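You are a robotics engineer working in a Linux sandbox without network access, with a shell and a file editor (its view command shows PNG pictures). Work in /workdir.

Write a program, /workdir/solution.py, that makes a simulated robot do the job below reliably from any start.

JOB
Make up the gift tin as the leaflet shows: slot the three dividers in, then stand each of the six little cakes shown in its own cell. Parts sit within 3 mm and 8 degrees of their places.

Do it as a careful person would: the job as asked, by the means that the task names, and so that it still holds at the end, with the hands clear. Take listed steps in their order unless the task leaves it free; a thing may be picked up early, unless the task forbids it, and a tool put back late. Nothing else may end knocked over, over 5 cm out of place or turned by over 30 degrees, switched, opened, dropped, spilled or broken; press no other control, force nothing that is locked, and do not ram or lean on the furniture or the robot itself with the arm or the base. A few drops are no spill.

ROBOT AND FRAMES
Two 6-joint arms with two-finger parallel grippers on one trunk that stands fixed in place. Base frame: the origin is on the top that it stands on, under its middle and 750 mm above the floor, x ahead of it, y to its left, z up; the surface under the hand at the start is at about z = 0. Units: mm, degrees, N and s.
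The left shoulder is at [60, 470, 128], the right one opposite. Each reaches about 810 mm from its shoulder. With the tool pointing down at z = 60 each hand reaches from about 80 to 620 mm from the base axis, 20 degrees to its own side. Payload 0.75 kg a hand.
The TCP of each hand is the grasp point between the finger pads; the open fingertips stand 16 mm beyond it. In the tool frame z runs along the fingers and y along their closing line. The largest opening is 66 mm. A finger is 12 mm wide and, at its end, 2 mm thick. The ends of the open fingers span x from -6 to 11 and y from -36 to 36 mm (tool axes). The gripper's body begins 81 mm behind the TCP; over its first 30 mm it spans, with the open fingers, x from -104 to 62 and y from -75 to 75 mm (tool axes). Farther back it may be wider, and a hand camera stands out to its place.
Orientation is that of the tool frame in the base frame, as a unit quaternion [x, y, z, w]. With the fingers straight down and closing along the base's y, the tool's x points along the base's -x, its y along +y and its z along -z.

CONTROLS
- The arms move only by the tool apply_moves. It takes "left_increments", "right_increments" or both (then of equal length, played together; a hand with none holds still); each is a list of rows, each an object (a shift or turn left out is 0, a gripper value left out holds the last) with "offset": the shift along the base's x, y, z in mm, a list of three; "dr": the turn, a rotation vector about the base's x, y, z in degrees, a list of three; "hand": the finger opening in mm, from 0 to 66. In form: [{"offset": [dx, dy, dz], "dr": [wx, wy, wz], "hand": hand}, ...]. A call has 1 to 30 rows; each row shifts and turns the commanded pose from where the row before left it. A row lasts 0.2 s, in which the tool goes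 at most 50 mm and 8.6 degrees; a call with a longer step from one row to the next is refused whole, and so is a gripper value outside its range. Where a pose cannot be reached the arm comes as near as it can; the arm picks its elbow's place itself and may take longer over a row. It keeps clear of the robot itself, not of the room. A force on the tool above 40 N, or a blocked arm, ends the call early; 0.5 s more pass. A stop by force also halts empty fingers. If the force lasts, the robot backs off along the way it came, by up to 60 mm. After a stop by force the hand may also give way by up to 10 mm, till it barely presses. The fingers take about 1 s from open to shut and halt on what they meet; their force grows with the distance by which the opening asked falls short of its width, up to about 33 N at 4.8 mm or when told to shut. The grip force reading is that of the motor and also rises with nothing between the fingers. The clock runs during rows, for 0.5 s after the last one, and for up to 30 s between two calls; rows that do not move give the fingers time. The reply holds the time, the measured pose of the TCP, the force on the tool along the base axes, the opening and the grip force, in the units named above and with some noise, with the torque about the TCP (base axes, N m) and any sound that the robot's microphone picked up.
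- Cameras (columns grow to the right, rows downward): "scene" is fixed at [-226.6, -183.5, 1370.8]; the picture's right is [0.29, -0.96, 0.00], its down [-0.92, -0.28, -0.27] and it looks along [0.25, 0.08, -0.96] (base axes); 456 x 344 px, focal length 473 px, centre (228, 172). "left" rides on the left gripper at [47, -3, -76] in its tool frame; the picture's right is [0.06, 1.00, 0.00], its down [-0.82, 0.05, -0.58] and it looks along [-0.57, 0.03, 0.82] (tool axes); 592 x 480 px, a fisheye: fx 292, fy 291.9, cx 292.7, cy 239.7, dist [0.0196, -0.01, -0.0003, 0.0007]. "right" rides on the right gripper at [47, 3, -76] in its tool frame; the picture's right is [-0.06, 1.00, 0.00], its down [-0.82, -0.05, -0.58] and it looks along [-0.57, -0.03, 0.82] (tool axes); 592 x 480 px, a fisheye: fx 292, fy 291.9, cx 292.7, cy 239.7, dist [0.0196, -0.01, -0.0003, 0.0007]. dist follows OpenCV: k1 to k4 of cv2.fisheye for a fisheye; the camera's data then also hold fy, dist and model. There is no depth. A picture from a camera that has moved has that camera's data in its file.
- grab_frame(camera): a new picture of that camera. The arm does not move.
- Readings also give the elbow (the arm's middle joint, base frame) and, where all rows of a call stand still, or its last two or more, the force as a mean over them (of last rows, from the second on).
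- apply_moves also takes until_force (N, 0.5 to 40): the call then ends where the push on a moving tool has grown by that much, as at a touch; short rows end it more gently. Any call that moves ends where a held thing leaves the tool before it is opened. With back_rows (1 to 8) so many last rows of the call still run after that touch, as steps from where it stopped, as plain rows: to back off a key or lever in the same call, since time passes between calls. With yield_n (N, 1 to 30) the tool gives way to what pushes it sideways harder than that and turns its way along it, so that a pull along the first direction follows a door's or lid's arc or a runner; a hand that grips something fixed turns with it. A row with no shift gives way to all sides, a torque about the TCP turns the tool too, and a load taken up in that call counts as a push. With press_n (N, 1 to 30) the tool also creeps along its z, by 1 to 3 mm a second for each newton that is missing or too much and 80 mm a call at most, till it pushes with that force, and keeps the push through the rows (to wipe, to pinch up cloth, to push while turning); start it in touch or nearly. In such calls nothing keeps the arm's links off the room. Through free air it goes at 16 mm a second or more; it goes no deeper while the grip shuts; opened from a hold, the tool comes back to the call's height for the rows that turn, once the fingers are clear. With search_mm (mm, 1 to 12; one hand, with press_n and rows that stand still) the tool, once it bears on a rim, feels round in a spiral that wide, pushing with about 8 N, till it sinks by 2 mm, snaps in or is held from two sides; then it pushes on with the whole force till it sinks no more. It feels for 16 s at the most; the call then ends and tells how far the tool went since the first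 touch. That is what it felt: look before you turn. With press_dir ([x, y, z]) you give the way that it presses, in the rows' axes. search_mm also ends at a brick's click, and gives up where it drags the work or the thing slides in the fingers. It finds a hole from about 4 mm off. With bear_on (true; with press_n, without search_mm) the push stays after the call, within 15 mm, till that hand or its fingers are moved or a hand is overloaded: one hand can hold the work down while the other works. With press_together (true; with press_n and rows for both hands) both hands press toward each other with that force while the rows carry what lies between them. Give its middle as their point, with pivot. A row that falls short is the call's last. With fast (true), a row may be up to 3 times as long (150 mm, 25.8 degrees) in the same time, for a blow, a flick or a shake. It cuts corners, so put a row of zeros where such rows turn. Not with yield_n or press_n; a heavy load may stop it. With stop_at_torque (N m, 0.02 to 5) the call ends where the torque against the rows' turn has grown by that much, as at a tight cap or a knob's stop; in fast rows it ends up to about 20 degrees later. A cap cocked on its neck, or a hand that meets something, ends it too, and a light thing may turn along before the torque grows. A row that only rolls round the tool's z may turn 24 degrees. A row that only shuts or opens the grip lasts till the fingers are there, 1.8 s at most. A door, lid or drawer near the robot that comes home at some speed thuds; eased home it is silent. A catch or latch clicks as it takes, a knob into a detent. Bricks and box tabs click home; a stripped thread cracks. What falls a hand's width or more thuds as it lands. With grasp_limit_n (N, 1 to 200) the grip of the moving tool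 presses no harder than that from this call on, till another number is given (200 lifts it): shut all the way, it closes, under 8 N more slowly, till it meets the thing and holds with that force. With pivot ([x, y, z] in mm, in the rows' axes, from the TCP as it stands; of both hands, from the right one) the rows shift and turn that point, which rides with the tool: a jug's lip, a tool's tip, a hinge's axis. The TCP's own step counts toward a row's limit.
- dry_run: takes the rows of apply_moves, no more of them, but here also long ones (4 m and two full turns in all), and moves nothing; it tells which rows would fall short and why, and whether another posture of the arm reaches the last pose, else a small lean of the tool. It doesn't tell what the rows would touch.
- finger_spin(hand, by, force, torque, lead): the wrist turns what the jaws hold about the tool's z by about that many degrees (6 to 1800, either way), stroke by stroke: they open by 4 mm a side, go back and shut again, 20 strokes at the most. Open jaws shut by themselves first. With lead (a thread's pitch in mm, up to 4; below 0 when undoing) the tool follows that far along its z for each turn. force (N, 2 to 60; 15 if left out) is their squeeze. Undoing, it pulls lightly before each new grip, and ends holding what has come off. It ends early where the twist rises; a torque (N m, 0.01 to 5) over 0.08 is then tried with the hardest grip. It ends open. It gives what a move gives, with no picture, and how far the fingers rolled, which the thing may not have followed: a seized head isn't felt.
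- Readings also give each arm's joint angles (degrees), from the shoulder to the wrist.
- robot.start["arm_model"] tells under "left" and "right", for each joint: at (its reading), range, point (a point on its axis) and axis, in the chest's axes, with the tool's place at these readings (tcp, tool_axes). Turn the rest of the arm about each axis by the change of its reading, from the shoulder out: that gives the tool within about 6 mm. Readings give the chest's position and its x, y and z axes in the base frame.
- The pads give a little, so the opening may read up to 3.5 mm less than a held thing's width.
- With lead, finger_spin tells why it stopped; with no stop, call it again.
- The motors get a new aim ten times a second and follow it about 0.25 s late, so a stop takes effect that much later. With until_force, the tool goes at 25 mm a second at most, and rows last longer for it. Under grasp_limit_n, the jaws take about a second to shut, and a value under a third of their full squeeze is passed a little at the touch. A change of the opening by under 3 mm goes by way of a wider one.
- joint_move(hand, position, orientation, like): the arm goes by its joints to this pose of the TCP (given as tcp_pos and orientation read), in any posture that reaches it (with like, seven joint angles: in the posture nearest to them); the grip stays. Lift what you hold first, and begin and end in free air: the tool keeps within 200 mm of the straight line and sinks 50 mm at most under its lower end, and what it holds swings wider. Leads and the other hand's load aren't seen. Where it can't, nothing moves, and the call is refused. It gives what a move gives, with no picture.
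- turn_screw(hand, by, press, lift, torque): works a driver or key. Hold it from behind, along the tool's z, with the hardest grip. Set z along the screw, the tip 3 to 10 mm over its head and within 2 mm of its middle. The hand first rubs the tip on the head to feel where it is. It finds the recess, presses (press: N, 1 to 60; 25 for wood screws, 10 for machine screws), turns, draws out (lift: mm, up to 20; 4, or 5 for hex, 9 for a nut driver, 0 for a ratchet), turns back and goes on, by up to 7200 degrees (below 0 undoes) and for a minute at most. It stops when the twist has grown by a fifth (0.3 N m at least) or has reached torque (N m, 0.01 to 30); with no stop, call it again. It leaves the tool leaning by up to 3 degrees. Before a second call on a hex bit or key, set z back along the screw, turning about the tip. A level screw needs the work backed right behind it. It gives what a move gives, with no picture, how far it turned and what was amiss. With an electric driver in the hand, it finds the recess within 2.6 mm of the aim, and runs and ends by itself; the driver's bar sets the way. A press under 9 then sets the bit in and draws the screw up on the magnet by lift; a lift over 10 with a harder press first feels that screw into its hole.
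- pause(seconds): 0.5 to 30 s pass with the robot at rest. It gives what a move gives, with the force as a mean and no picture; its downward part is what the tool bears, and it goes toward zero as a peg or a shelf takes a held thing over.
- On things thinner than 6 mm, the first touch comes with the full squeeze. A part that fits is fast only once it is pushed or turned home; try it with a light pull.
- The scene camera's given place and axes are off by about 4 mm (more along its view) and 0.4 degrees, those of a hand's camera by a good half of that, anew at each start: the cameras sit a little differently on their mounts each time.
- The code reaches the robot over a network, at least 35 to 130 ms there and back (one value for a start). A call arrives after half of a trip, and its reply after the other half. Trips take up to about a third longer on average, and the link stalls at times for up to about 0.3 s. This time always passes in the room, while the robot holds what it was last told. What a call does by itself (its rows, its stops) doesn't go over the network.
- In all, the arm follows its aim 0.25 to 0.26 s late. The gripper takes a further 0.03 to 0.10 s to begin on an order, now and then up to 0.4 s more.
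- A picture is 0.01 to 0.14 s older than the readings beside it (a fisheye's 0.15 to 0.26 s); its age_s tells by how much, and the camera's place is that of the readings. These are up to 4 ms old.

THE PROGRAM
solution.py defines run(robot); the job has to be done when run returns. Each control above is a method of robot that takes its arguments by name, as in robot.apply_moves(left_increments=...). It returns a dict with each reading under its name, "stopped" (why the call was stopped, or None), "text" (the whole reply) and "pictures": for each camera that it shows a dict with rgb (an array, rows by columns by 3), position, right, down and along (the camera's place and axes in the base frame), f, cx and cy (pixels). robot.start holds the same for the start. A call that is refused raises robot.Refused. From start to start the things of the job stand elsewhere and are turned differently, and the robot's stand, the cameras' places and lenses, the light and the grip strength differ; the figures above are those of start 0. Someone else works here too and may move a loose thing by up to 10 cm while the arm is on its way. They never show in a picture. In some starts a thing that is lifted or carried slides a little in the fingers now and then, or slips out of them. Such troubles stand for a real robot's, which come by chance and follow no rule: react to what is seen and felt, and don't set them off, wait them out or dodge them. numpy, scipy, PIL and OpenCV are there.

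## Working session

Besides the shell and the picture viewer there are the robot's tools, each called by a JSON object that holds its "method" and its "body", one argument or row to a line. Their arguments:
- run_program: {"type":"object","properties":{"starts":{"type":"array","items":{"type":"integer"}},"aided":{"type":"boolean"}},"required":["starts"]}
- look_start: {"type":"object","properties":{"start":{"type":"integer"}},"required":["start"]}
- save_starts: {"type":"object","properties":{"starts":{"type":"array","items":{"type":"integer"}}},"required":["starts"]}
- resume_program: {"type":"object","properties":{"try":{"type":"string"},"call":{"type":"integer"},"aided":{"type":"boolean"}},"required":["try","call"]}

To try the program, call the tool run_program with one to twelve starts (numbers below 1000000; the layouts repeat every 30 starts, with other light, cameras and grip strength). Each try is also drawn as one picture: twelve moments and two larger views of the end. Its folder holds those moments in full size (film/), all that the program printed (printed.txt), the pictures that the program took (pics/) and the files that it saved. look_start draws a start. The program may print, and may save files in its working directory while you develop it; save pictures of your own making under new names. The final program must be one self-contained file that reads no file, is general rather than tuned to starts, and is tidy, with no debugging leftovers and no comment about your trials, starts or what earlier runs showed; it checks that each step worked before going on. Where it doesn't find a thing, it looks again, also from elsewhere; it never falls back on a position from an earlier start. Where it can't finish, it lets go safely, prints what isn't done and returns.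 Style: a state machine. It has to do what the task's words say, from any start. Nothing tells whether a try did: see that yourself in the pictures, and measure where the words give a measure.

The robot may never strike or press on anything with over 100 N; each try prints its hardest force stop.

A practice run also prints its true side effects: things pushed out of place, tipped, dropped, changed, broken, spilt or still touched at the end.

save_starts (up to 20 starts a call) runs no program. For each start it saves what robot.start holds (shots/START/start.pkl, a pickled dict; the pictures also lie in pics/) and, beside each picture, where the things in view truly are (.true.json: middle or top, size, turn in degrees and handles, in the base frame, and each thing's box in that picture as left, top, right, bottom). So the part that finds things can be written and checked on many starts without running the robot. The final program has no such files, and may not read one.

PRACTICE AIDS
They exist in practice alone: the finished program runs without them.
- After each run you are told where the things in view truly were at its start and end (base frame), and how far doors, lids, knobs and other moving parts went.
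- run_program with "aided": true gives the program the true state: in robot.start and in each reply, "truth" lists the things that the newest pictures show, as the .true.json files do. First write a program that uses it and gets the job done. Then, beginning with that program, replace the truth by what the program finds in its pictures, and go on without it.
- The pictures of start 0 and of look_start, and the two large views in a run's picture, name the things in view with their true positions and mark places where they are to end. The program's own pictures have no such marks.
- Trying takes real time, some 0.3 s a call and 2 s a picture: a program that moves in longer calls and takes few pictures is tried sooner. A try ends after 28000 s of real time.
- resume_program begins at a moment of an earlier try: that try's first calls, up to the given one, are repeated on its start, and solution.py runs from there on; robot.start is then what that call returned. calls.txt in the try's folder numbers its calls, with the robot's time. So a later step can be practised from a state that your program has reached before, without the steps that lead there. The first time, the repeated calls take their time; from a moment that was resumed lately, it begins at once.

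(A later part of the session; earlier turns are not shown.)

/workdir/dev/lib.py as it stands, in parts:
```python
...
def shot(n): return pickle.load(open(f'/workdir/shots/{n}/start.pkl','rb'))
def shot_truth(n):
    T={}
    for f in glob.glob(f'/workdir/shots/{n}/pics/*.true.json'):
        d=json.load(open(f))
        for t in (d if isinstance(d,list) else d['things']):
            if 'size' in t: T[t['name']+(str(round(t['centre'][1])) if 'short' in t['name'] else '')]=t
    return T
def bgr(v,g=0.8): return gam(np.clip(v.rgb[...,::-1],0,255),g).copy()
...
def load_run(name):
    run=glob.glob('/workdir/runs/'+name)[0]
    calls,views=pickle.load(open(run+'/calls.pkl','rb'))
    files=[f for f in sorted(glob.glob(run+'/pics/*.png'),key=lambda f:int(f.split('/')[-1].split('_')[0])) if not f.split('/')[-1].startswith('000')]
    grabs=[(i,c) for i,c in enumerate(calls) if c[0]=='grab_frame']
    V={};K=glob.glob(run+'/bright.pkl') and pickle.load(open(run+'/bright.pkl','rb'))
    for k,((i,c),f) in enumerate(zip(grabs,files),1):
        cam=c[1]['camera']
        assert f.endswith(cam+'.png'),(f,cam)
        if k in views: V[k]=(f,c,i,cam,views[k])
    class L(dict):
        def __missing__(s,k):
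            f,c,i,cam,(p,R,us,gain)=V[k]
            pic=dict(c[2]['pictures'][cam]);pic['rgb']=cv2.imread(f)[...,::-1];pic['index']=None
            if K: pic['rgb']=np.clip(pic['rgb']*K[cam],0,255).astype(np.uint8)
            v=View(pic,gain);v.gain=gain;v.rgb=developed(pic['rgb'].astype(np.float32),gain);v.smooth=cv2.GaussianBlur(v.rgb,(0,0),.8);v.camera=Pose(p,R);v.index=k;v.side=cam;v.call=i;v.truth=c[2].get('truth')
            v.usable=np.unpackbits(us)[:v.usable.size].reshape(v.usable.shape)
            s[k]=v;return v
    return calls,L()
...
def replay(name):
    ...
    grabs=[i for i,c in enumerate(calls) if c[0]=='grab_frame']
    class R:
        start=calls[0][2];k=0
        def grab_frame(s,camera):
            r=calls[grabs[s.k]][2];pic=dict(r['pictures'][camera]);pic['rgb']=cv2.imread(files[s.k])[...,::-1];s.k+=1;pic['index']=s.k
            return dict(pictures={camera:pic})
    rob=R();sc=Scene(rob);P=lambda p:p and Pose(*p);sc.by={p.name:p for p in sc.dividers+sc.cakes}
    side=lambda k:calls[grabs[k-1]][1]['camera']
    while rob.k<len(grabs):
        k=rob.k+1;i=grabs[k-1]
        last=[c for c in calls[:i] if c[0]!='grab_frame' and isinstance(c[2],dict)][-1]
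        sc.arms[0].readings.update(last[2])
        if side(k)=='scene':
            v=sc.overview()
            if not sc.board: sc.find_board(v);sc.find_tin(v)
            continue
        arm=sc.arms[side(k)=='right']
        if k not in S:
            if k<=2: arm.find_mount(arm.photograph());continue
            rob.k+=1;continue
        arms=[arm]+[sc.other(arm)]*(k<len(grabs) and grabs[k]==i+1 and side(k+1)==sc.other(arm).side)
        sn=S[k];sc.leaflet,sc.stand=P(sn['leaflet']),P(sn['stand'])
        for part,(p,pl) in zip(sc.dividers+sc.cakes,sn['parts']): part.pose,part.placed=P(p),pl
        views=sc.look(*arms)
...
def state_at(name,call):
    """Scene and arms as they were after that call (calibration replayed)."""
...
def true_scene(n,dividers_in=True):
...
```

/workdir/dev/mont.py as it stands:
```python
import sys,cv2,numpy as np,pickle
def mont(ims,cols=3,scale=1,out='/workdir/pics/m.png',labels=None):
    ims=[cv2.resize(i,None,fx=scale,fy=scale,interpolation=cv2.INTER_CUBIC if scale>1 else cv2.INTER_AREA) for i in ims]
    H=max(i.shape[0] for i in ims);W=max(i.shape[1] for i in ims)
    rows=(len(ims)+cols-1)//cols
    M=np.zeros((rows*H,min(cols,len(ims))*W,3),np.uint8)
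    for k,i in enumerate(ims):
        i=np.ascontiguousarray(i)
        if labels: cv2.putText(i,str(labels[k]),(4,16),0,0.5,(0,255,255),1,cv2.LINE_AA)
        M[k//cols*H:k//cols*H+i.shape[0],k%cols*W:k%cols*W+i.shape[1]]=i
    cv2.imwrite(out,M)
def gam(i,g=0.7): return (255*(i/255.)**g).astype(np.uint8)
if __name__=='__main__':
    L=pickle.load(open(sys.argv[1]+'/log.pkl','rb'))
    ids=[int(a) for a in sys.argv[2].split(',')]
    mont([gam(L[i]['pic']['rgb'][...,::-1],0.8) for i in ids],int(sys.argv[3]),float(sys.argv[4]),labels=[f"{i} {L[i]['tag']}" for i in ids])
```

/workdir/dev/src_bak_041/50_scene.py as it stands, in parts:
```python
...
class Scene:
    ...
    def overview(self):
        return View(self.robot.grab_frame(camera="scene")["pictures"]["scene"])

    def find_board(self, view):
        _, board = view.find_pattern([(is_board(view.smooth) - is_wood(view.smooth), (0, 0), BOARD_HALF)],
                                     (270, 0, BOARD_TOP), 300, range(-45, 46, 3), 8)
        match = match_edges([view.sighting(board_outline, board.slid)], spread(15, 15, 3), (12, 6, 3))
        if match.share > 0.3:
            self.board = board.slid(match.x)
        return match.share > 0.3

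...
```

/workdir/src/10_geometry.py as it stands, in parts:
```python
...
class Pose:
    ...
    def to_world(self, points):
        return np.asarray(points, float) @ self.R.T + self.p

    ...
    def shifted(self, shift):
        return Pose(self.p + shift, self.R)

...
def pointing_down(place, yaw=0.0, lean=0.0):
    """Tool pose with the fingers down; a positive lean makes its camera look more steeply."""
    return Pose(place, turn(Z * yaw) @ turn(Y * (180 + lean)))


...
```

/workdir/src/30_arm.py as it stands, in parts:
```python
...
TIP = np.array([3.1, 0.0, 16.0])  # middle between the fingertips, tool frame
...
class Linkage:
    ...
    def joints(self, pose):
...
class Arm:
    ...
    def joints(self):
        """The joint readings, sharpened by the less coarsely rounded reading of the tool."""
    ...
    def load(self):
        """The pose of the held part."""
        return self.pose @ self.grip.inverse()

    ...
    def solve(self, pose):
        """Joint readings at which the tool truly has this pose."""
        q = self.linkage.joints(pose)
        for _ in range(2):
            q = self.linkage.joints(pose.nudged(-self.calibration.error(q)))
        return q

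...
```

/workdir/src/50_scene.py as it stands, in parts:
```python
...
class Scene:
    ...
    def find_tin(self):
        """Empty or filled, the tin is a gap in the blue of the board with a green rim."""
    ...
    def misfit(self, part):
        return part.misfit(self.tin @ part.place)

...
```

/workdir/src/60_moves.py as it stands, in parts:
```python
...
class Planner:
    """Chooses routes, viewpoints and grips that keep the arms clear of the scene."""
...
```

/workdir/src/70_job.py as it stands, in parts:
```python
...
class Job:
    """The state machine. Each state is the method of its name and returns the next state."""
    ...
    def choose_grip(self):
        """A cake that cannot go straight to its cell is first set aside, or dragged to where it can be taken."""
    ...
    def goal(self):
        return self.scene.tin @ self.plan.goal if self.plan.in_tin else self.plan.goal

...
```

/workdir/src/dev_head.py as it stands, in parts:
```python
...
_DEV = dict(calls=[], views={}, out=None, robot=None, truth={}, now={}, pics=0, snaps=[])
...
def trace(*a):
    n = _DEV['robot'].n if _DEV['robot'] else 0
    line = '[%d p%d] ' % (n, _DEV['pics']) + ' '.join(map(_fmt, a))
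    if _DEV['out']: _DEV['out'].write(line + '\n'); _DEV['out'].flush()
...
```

View /workdir/pics/m.png

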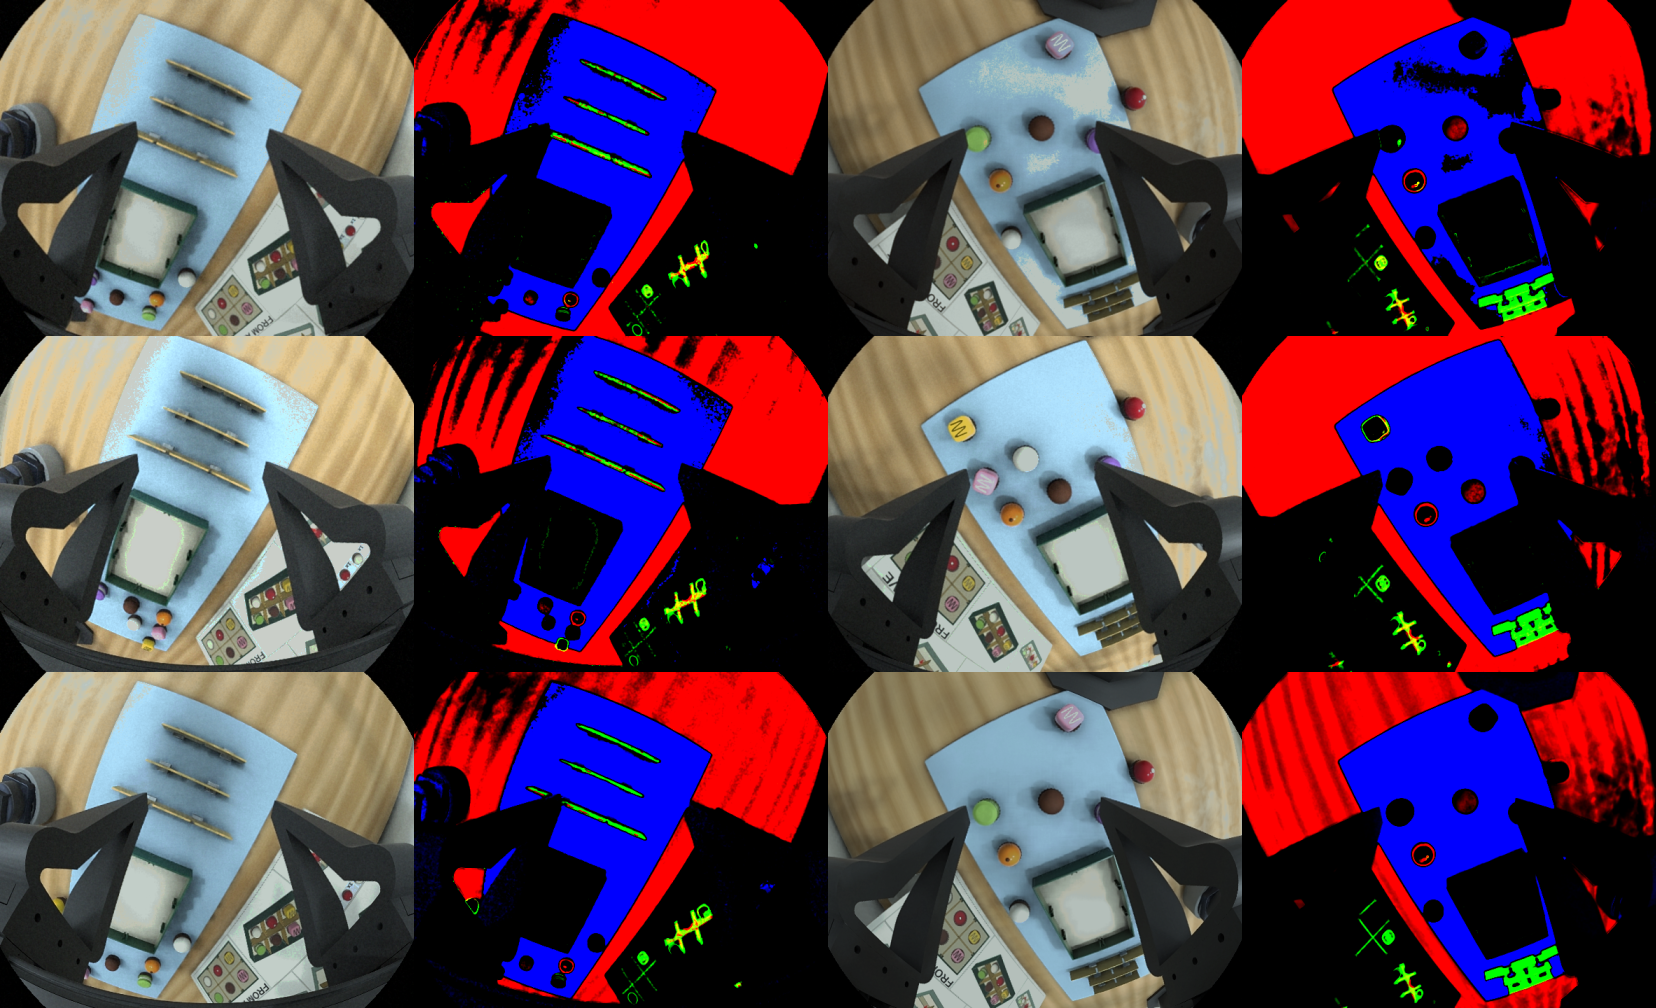

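```bash
cd /workdir && cat > /tmp/t.py <<'E'
exec(open("/workdir/dev/lib.py").read())
calls,V=load_run('048_start112')
sc=state_at('048_start112',35);arm=sc.arms[0];L=arm.linkage
print(L.kink,L.limits.T,L.upper,L.fore,L.hand,L.shoulder)
for i in list(range(44,93)):
    c=calls[i]
    if c[0]=='apply_moves' and 'left_increments' in c[1]:
        q=np.delete(c[2]['left_joint angles'],2);print(i,q,'bend %.1f'%(q[2]-L.kink),c[2]['left_tcp_pos'],c[2]['left_force'])
T=pointing_down((249.9,-98.3,44.3),-90.2,-10)
print('plan',arm.solve(T),L.joints(T))
sc=state_at('048_start112',90);arm=sc.arms[0];print('later',arm.solve(T))
E
python /tmp/t.py; grep -h "gift tin m\|tin" tab.txt | head -3 | cut -c1-200; python - <<'E'
exec(open("/workdir/dev/lib.py").read())
print([(n,shot_truth(n)['gift tin']['centre'][:2]) for n in range(30)])
print(sorted(round(shot(n)['arm_model']['left']['point'][1][1]) for n in range(40)))
E
```

```text
[(0, [190.0, -45.0]), (1, [190.0, 5.0]), (2, [290.0, 5.0]), (3, [190.0, 5.0]), (4, [190.0, 5.0]), (5, [190.0, 5.0]), (6, [290.0, 5.0]), (7, [340.0, -45.0]), (8, [240.0, -95.0]), (9, [190.0, 5.0]), (10, [190.0, 5.0]), (11, [290.0, -95.0]), (12, [290.0, -95.0]), (13, [340.0, -45.0]), (14, [190.0, 5.0]), (15, [340.0, -45.0]), (16, [190.0, 5.0]), (17, [290.0, 5.0]), (18, [340.0, -45.0]), (19, [340.0, -45.0]), (20, [340.0, -45.0]), (21, [290.0, 5.0]), (22, [240.0, -95.0]), (23, [190.0, 5.0]), (24, [290.0, 5.0]), (25, [340.0, -45.0]), (26, [340.0, -45.0]), (27, [240.0, -45.0]), (28, [340.0, -45.0]), (29, [340.0, -45.0])]
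[470, 470, 470, 470, 470, 470, 470, 470, 470, 470, 470, 470, 470, 470, 470, 470, 470, 470, 470, 470, 470, 470, 470, 470, 470, 470, 470, 470, 470, 470, 470, 470, 470, 470, 470, 470, 470, 470, 470, 470]Traceback (most recent call last):
  File "/tmp/t.py", line 3, in <module>
    sc=state_at('048_start112',35);arm=sc.arms[0];L=arm.linkage
  File "<string>", line 108, in state_at
  File "<string>", line 89, in replay
AttributeError: 'Scene' object has no attribute 'overview'. Did you mean: 'overviews'?
```

```bash
cd /workdir && python - <<'E'
s=open('/workdir/dev/lib.py').read()
s=s.replace("""            v=sc.overview()
            if not sc.board: sc.find_board(v);sc.find_tin(v)
""","""            if not sc.board: sc.find_tin()
            else: rob.k+=1
""").replace("s.k+=1;pic['index']=s.k\n","s.k+=1;pic['index']=s.k\n            if K: pic['rgb']=np.clip(pic['rgb']*K[camera],0,255).astype(np.uint8)\n").replace("    class R:\n        start=calls","    K=glob.glob(run+'/bright.pkl') and pickle.load(open(run+'/bright.pkl','rb'))\n    class R:\n        start=calls")
open('/workdir/dev/lib.py','w').write(s)
E
python /tmp/t.py
```

```text
11.210576609008342 [[-169.    -98.     28.21 -169.     14.   -169.  ]
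 [ 169.     64.    172.    169.    120.    169.  ]] 305.86706262688693 299.9964833127215 199.75532533577174 [ 59.8 470.  128. ]
44 [69.9 16.9 96.3 -8.4 61.6 73.2] bend 85.1 [235.1, 66.5, 82.4] [1.2, -4.8, 1.4]
45 [ 71.5  45.8  46.2   5.1  76.5 -20.6] bend 35.0 [233.0, -101.0, 88.7] [-3.3, 8.0, -0.6]
49 [ 71.5  48.3  43.3   4.2  78.7 -20.6] bend 32.1 [236.2, -100.6, 78.5] [-4.9, 14.5, -2.8]
50 [ 71.5  48.3  44.    4.3  78.3 -20.6] bend 32.8 [235.4, -99.6, 74.4] [-2.7, 8.7, -2.3]
51 [ 71.5  48.2  42.7   4.3  79.1 -20.6] bend 31.5 [236.2, -101.6, 82.5] [-5.9, 15.9, -2.3]
52 [ 71.5  48.3  43.3   4.3  78.4 -20.6] bend 32.1 [236.1, -102.0, 78.5] [2.1, -8.2, 1.8]
53 [ 71.5  48.3  43.8   4.3  78.7 -20.6] bend 32.6 [235.1, -99.4, 75.7] [-4.0, 13.1, -2.5]
56 [ 71.5  49.7  42.4   4.3  79.1 -20.6] bend 31.2 [235.4, -101.6, 69.2] [4.5, -14.3, 0.8]
57 [ 71.5  49.2  42.4   4.4  79.7 -20.6] bend 31.2 [234.4, -100.2, 73.4] [0.5, -4.3, 0.0]
58 [ 71.5  49.2  42.2   4.1  79.7 -20.6] bend 31.0 [235.6, -100.7, 74.8] [5.4, -14.7, 0.8]
61 [ 71.5  49.2  43.8   4.2  78.  -20.6] bend 32.6 [235.3, -100.5, 66.1] [1.8, -5.6, -0.3]
62 [ 71.6  49.6  41.7   4.2  79.1 -20.4] bend 30.5 [235.7, -104.1, 73.8] [-6.0, 17.4, -2.0]
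63 [ 71.3  47.7  48.3   5.2  72.2 -21.3] bend 37.1 [236.3, -105.0, 59.6] [5.2, -11.5, 3.9]
66 [ 71.3  47.7  48.2   5.1  72.7 -21.3] bend 37.0 [236.1, -103.9, 60.0] [-4.1, 13.8, -1.7]
67 [ 71.3  47.5  43.9   5.   77.6 -21. ] bend 32.7 [235.8, -103.6, 84.6] [-1.0, 1.9, -2.9]
68 [ 72.   56.8  25.9   3.4  91.3 -19.6] bend 14.7 [235.0, -106.3, 82.3] [4.4, -14.6, 0.8]
72 [ 72.   56.7  26.4   3.5  91.  -19.6] bend 15.2 [234.7, -106.0, 80.8] [4.8, -17.4, 0.8]
73 [ 72.   56.6  27.    3.5  91.1 -19.6] bend 15.8 [234.1, -104.3, 78.1] [-1.1, 5.2, -3.2]
74 [ 72.   55.3  26.2   3.4  92.  -19.8] bend 15.0 [234.6, -104.1, 96.6] [-6.0, 16.3, -2.8]
78 [ 71.9  55.4  26.1   3.4  92.  -19.8] bend 14.9 [234.8, -104.5, 96.3] [-2.7, 5.0, -0.1]
79 [ 71.9  55.4  25.7   3.4  92.4 -19.8] bend 14.5 [234.6, -104.1, 98.2] [-5.4, 17.7, -2.4]
80 [ 71.9  55.7  28.    3.   90.9 -20. ] bend 16.8 [235.5, -102.3, 82.3] [-2.6, 9.4, -2.8]
84 [ 71.9  59.5  19.8   2.5  96.2 -19.9] bend 8.6 [237.6, -102.6, 86.2] [-4.5, 12.9, -0.9]
85 [ 72.4  59.3  24.2   2.3  93.2 -19.4] bend 13.0 [233.2, -102.5, 64.4] [5.7, -20.1, -0.1]
86 [ 72.4  58.8  21.9   2.3  94.8 -19.5] bend 10.7 [233.7, -103.6, 82.1] [-1.6, 1.1, 0.4]
87 [ 72.3  59.1  22.6   2.3  94.5 -19.7] bend 11.4 [234.6, -102.2, 74.6] [3.2, -8.5, 2.1]
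90 [ 72.2  60.5  21.6   2.4  94.6 -19.7] bend 10.4 [235.0, -103.3, 66.3] [3.9, -13.6, 0.5]
91 [ 72.2  60.5  21.6   2.4  94.5 -19.7] bend 10.4 [234.9, -103.2, 66.2] [4.2, -12.9, -0.1]
92 [ 72.2  60.4  21.6   2.4  94.5 -19.7] bend 10.4 [234.9, -103.2, 66.3] [3.7, -12.6, -0.3]
plan [ 71.27  46.93  52.83   5.36  68.63 -21.22] [ 70.38  50.13  46.31   3.51  74.17 -20.5 ]
later [ 71.13  47.34  52.05   5.33  69.12 -21.43]
```

```bash
cd /workdir && cat dev/t_all.py; cat > dev/t_slot.py <<'E'
import glob,re,pickle,numpy as np,sys
R=[]
for run in sorted(sum((glob.glob('/workdir/runs/'+p+'*/trace.txt') for p in sys.argv[1:]),[])):
    run=run[:-10]
    try: calls,_=pickle.load(open(run+'/calls.pkl','rb'))
    except: continue
    cur=[]
    for l in open(run+'/trace.txt'):
        m=re.match(r'\[(\d+) p\d+\] +stage (\S+) (\S+) (\S+) \[(.*)\]',l)
        if m:
            c=calls[int(m[1])];side=[k for k in c[1] if k.endswith('increments')][0].split('_')[0]
            if m[3]=='24': cur.append((c[2][side+'_joint angles'][3]-11.2,float(m[2]),*map(float,m[5].split()[:3])))
        m=re.search(r'DIPPED (\S+)',l)
        if m and cur: R.append((run.split('/')[-1],np.array(cur),float(m[1])));cur=[]
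for lo,hi in ((0,35),(35,42),(42,50),(50,60),(60,200)):
    G=[r for r in R if lo<=r[1][0,0]<hi]
    if G:
        A=np.vstack([r[1] for r in G]);print(lo,hi,len(G),'z err',np.percentile(A[:,4],(0,5,50,95,100)).round(1),'x err first',np.percentile([r[1][0,2] for r in G],(0,50,100)).round(1),'dipped',np.percentile([r[2] for r in G],(50,90,100)).round(1),'caught',sum(r[2]>5 for r in G))
for r in R:
    if r[2]>3.5: print(r[0],r[2],r[1].round(1).tolist())
E
python dev/t_slot.py 02[5-9] 03 04
```

```text
exec(open('/workdir/dev/lib.py').read())
import io
for n in range(int(sys.argv[1]),30,2):
    sc=true_scene(n);pl=Planner(sc);o=[]
    for name in ORDER:
        c=sc.by[name]
        if not c.pose: o.append(name[:4]+' ?');continue
        _DEV['out']=io.StringIO();P=pl.into(c,c.place);tag=''
        if not P: P=pl.aside(c);tag='ASIDE'
        cost=_DEV['out'].getvalue().split()[-1];_DEV['out']=None
        gap=clearance(sc.furniture(),c.pose.to_world(c.points))
        o.append('%s %s%s%s%s'%(name[:4],tag,P and P.arm.side[0],cost,' gap%.0f'%gap if gap<15 else ''))
        c.pose=sc.tin@c.place
    print(n,' | '.join(o),flush=True)
0 35 30 z err [-4.2 -3.   0.1  4.2  6.5] x err first [-2.   0.2  1.3] dipped [1.4 5.4 8.2] caught 4
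35 42 31 z err [-4.4 -2.8 -0.2  2.8  5.5] x err first [-2.  -0.1  2. ] dipped [1.8 3.3 4.2] caught 0
42 50 16 z err [-4.  -2.3  0.5  3.   4.2] x err first [-1.1  0.   1.6] dipped [1.5 2.5 2.8] caught 0
50 60 49 z err [-2.8 -1.7  0.3  2.3  4.1] x err first [-1.9 -0.1  2.2] dipped [1.2 2.1 3.4] caught 0
60 200 57 z err [-3.  -1.8 -0.1  1.9  3.8] x err first [-2.   0.2  2.5] dipped [1.3 2.5 5.1] caught 1
027_start11 5.37 [[34.4, -1.5, -1.3, 0.8, -0.0], [33.7, 0.7, 0.1, -2.2, 2.4]]
028_start1 3.97 [[65.5, -1.5, 1.3, 0.3, -1.1], [65.4, 0.7, -0.8, -0.6, -0.4], [64.9, 0.7, -0.2, 0.2, 1.7]]
028_start12 5.45 [[30.8, -1.5, 0.6, 0.7, -0.1], [29.8, 0.7, -0.2, 0.4, -4.2]]
028_start12 4.24 [[39.7, -1.5, -0.9, 0.1, 4.2], [40.2, 0.7, -1.0, -2.2, 0.9], [39.7, 0.7, -0.3, 0.0, -0.4]]
028_start8 5.38 [[31.5, -1.5, -0.4, -0.3, 2.0], [31.3, 0.7, 0.2, -1.6, -2.7]]
031_start16 5.06 [[72.2, -1.5, 1.3, -0.4, -1.9], [72.2, 0.7, 0.6, -1.4, -0.2]]
033_start26 3.55 [[41.4, -1.5, -1.0, -1.2, 0.3], [42.8, 0.7, 0.5, 0.1, -0.5]]
038_start12 3.64 [[38.8, -1.5, -0.3, -0.5, 0.6], [39.1, 0.7, -0.1, -0.2, 0.4]]
048_start112 8.17 [[32.6, -1.5, -0.7, 0.2, -1.6], [30.5, 0.7, 0.7, 0.6, 6.5]]
```

```bash
cd /workdir && cat > dev/t_div.py <<'E'
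exec(open('/workdir/dev/lib.py').read())
import io
for n in (1,2,0,27,7,8,11):
    sc=true_scene(n,False);job=Job.__new__(Job);job.scene=sc;job.planner=Planner(sc);o=[]
    for d in sc.dividers:
        for _ in range(2):
            _DEV['out']=io.StringIO();job.part=d;job.choose_grip();P=job.plan;a=P.arm
            cost=[l for l in _DEV['out'].getvalue().split('\n') if 'choose' in l][-1].split()[-1]
            T=job.goal@P.grip;q=a.solve(T.shifted(Z*30))
            o.append('%s al%3.0f le%2.0f bend%3.0f c%s'%(a.side[0],abs(P.grip.to_world(TIP)[0]),180-T.tilt,q[2]-a.linkage.kink,cost))
            d.pose=job.goal
            if sc.misfit(d)<1: break
    print(sc.tin.p[:2],' | '.join(o))
E
python dev/t_div.py; grep -h "PLAN\|DIPPED\|MISFIT.*divider" runs/03[2-8]_start{8,11,12,22}/trace.txt | grep -B1 -A1 DIPPED | grep -v "^--" | cut -c1-150 | head -48
```

```text
[190.   5.] l al  0 le 0 bend 66 c2.24 | l al 22 le 0 bend 55 c3.13 | l al 22 le 0 bend 74 c3.08
[290.   5.] l al  0 le 0 bend 53 c2.25 | l al 22 le 0 bend 46 c3.35 | l al 22 le 0 bend 60 c2.96
[190. -45.] l al  0 le 0 bend 48 c2.40 | l al 22 le 0 bend 38 c3.92 | l al 22 le 0 bend 58 c3.12
[240. -45.] l al  0 le 0 bend 41 c2.69 | l al 22 le10 bend 37 c4.61 | l al 22 le 0 bend 51 c3.12
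[340. -45.] l al  0 le10 bend 37 c3.74 | l al 22 le20 bend 27 c7.02 | l al 32 le 0 bend 42 c3.61
[240. -95.] l al 22 le10 bend 46 c3.87 | l al 22 le 0 bend 36 c4.04 | r al 22 le 0 bend 90 c2.33 | l al 22 le 0 bend 36 c4.02
[290. -95.] l al  0 le20 bend 44 c4.24 | l al 22 le10 bend 34 c4.80 | r al 22 le 0 bend 83 c2.28 | l al 22 le10 bend 34 c4.77
[31 p13] PLAN left <292.6 75.2 40.5 y-179.8 t160.1> 28 <295.5 -87.7 44.1 y90.1 t160.0> <295.5 -90.2 25.0 y-89.9 t0.0>
[61 p22] DIPPED 0.94 [-0.6 -0.3 11.5 -0.3 0.5 -0.2]
[71 p24] MISFIT long divider 1.41 <0.9 0.1 -1.4 y-179.8 t0.0>
[78 p26] PLAN left <322.9 125.3 37.8 y-179.7 t170.0> 28 <267.2 -62.1 43.2 y0.1 t170.0> <295.0 -62.0 25.0 y-179.9 t0.0>
[105 p35] DIPPED 3.07 [1.5 -0.7 17.8 0.2 0.4 0.2]
[116 p37] MISFIT short divider 59.05 <0.9 58.9 -1.5 y179.8 t0.2>
[116 p37] PLAN right <320.7 -62.1 42.6 y-179.9 t179.8> 28 <320.2 -120.8 44.0 y-179.7 t180.0> <295.1 -121.0 25.0 y-179.7 t0.0>
[146 p46] DIPPED 1.06 [0.9 -0.2 15.6 -0.1 -0.0 0.1]
[156 p48] MISFIT short divider 0.99 <0.3 -0.8 -0.2 y-179.9 t0.1>
[162 p50] PLAN left <322.8 174.8 38.7 y-179.8 t170.0> 28 <265.8 -62.4 43.2 y0.1 t170.0> <293.6 -62.4 25.0 y-179.9 t0.0>
[186 p57] DIPPED 3.64 [0.4 -0.6 19.6 0.0 -0.1 -0.1]
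[197 p59] MISFIT short divider 1.81 <0.8 -0.0 -0.9 y179.2 t0.9>
[29 p13] PLAN left <243.4 65.7 39.5 y-179.6 t169.6> 28 <244.3 -99.8 44.3 y90.3 t170.0> <244.2 -99.6 25.0 y-89.7 t0.0>
[76 p28] DIPPED 1.97 [-0.3 0.8 15.1 0.1 1.5 -0.1]
[86 p30] MISFIT long divider 1.24 <0.5 0.5 -1.3 y180.0 t0.1>
[92 p32] PLAN left <223.6 166.2 38.9 y-179.8 t179.3> 28 <225.3 -72.3 44.0 y-179.7 t180.0> <244.2 -72.2 25.0 y0.3 t0.0>
[122 p43] DIPPED 1.04 [0.9 -0.1 15.5 0.3 0.1 -0.3]
[132 p45] MISFIT short divider 57.56 <-0.2 57.5 -0.2 y0.1 t0.0>
[132 p45] PLAN right <269.5 -74.0 43.8 y-179.6 t180.0> 28 <270.1 -131.5 44.0 y-179.6 t180.0> <245.0 -131.7 25.0 y0.4 t0.0>
[158 p52] DIPPED 0.79 [0.2 0.4 15.5 0.2 0.1 -0.2]
[168 p54] MISFIT short divider 2.37 <0.9 0.5 -0.2 y-1.6 t0.1>
[174 p56] PLAN left <224.0 115.3 39.5 y-179.7 t179.6> 28 <226.0 -73.9 44.0 y-179.7 t180.0> <244.9 -73.8 25.0 y0.3 t0.0>
[205 p65] DIPPED 1.93 [1.4 0.9 16.0 0.3 0.0 -0.3]
[215 p67] MISFIT short divider 1.41 <0.6 -1.1 -0.8 y-0.0 t0.0>
[29 p13] PLAN left <243.4 66.0 39.3 y-179.4 t169.7> 28 <244.1 -99.7 44.3 y90.3 t170.0> <244.1 -99.5 25.0 y-89.7 t0.0>
[89 p32] DIPPED 1.16 [0.4 0.9 15.7 0.2 0.1 -0.0]
[99 p34] MISFIT long divider 1.32 <-0.3 0.3 -0.9 y179.7 t1.8>
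[105 p36] PLAN left <223.8 116.1 38.5 y-179.8 t179.8> 28 <225.1 -71.7 44.0 y-179.7 t180.0> <244.0 -71.6 25.0 y0.3 t0.0>
[133 p45] DIPPED 1.39 [0.7 0.1 16.3 0.1 0.3 0.0]
[143 p47] MISFIT short divider 57.66 <-0.9 57.5 -0.1 y0.1 t0.1>
[143 p47] PLAN right <269.0 -73.2 43.8 y-179.4 t179.9> 28 <270.3 -130.7 44.0 y-179.5 t180.0> <245.2 -131.0 25.0 y0.5 t0.0>
[166 p54] DIPPED 2.96 [0.3 1.3 18.1 0.4 0.4 -0.1]
[176 p56] MISFIT short divider 1.27 <0.1 -0.9 -0.2 y0.3 t0.7>
[182 p58] PLAN left <223.7 166.1 38.8 y-179.6 t179.9> 28 <225.8 -72.5 44.0 y-179.3 t180.0> <244.7 -72.3 25.0 y0.7 t0.0>
[205 p65] DIPPED 1.59 [1.4 0.7 14.8 0.3 -0.2 -0.3]
[215 p67] MISFIT short divider 1.64 <1.1 -0.8 -0.7 y0.3 t0.1>grep: runs/03[2-8]_start8/trace.txt: No such file or directory
grep: runs/03[2-8]_start11/trace.txt: No such file or directory
```

```bash
cd /workdir && sed -n '/STATE SET_DOWN/,$p' runs/048_start117/trace.txt | grep "look\|pink\|STATE\|TROUBLE\|SEATED" | cut -c1-150 | head -40; grep -B1 TROUBLE runs/048_start117/trace.txt | cut -c1-150 | head -5; python - <<'E'
exec(open("/workdir/dev/lib.py").read())
import re
calls,V=load_run('048_start117')
tr=open('/workdir/runs/048_start117/trace.txt').read()
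k=int(re.findall(r'p(\d+)\] STATE RELEASE pink',tr)[0]);t=[int(x) for x in re.findall(r'p(\d+)\] TROUBLE the tin',tr)]
mont([cv2.resize(bgr(V[j],1),None,fx=.7,fy=.7,interpolation=cv2.INTER_AREA) for j in (k,k+1,k+2,k+3,t[0],t[1])],3)
E
```

```text
[161 p47] STATE SET_DOWN pink fondant
[162 p48]    TRUE pink fondant cake [269 12 70] 91 0
[162 p48] look r [0.1 0.0 -0.0 -0.1 -0.2 -0.1 0.0 -0.0 -0.0] [6 87] [11 109]
[162 p48] HELD pink fondant 26.70
[162 p48]  track pink fondant <282.9 2.4 70.1 y1.5 t0.2> [0.1 -0.3 -0.5 -0.0 0.0 1.0] 1.90
[169 p49]    TRUE pink fondant cake [270 13 33] 90 0
[169 p49] look r [0.0 0.5 -0.0 0.2 -1.0 0.6 -0.1 -0.1 0.0] [9 27] [10 40]
[169 p49] HELD pink fondant 26.70
[169 p49]  track pink fondant <284.8 1.7 33.9 y0.6 t0.0> [0.6 -0.6 -0.5 0.0 -0.0 0.3] 2.17
[174 p50]    TRUE pink fondant cake [270 16 28] 90 0
[174 p50] look r [0.1 -0.2 -0.0 -0.2 0.4 -0.3 0.0 0.0 -0.0] [9 28] [9 39]
[174 p50] STANDS pink fondant 26.70
[174 p50]  track pink fondant <284.5 4.0 28.0 y-0.4 t0.3> [-0.2 -1.0 0.4 0.0 0.0 -1.1] 2.10
[174 p50] SEATED [-0.0 0.7 -0.0 0.3 -0.1 -1.1] 0.72
[174 p50] STATE RELEASE pink fondant
[177 p50] STATE FIND pink fondant
[180 p51] look l [0.4 -0.4 -0.2 -0.4 0.3 -0.5 0.2 0.0 -0.1] [32 143] [39 201]
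[180 p51]   cake pink fondant 1 0.189/0 0.083/5 0.119/95 0.095/83 0.038/82 0.045/84 0.089/99 0.030/107 -0.035/173
[180 p51]   cake pink fondant 1 0.134/0 0.096/2 0.084/94 0.060/86 0.033/88 0.032/85 0.065/87 0.046/89 -0.001/117
[180 p51]   cake pink fondant 1 0.081/0 -0.001/6 0.032/97 0.040/85 -0.020/94 0.015/89 -0.026/94 -0.021/95 -0.171/171
[180 p51]  locate pink fondant <284.5 3.3 28.0 y0.6 t0.0> -> <284.9 6.0 27.8 y-0.7 t0.0> 0.27
[182 p52] look l [-0.2 0.3 -0.0 0.7 -0.3 1.1 -0.1 -0.1 0.2] [27 271] [86 328]
[182 p52]   cake pink fondant 1 0.684/0 0.654/4 0.598/84 0.501/97 0.467/97 0.500/86 0.485/92 0.565/96 0.300/171
[182 p52]   cake pink fondant 1 0.658/0 0.642/11 0.564/75 0.510/76 0.461/91 0.374/96 0.462/101 0.549/84 0.277/172
[182 p52]  locate pink fondant None -> <284.6 6.5 28.0 y0.9 t0.0> 0.98
[186 p53] look r [-0.1 0.2 -0.0 0.5 -1.0 -0.0 -0.0 -0.0 0.0] [63 261] [121 344]
[186 p53]   cake pink fondant 1 0.389/0 0.307/24 0.177/77 0.125/71 0.213/101 0.167/107 0.237/113 0.186/89 0.043/161
[186 p53]   cake pink fondant 1 0.417/0 0.399/19 0.184/65 0.259/75 -0.050/80 0.242/102 0.282/120 0.298/87 0.228/166
[186 p53]  locate pink fondant None -> <276.9 2.5 53.4 y-0.0 t0.0> 0.60
[190 p54] look l [-0.1 -0.1 0.0 0.2 0.4 -0.5 0.2 0.0 0.1] [92 195] [135 241]
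[190 p54]   cake pink fondant 1 0.695/0 0.691/22 0.569/89 0.610/117 0.561/121 0.534/93 0.515/66 0.409/110 0.384/169
[190 p54]   cake pink fondant 1 0.684/0 0.697/26 0.564/80 0.588/108 0.569/110 0.521/93 0.493/69 0.417/67 0.239/161
[190 p54]  locate pink fondant None -> <280.5 20.5 57.8 y3.4 t26.4> 1.00
[194 p55] look r [0.0 -0.0 -0.0 -0.0 0.2 -0.2 0.0 -0.0 0.0] [40 27] [119 316]
[194 p55] TROUBLE the tin is not where it was
[194 p55] STATE FIND_TIN pink fondant
[201 p57] look r [-0.7 8.4 0.5 -0.1 -0.3 0.4 -0.0 0.0 0.0] [75 173] [126 214]
[201 p57] STATE RECOVER pink fondant
[203 p57] STATE FIND pink fondant
[205 p58] look r [0.4 -0.2 -0.2 -0.3 -0.2 0.5 -0.0 0.1 0.0] [100 232] [138 344]
[194 p55] look r [0.0 -0.0 -0.0 -0.0 0.2 -0.2 0.0 -0.0 0.0] [40 27] [119 316]
[194 p55] TROUBLE the tin is not where it was
--
[209 p60] look r [0.1 0.2 0.0 0.1 -0.1 -0.4 0.1 -0.0 -0.0] [45 17] [120 299]
[209 p60] TROUBLE the tin is not where it was
```

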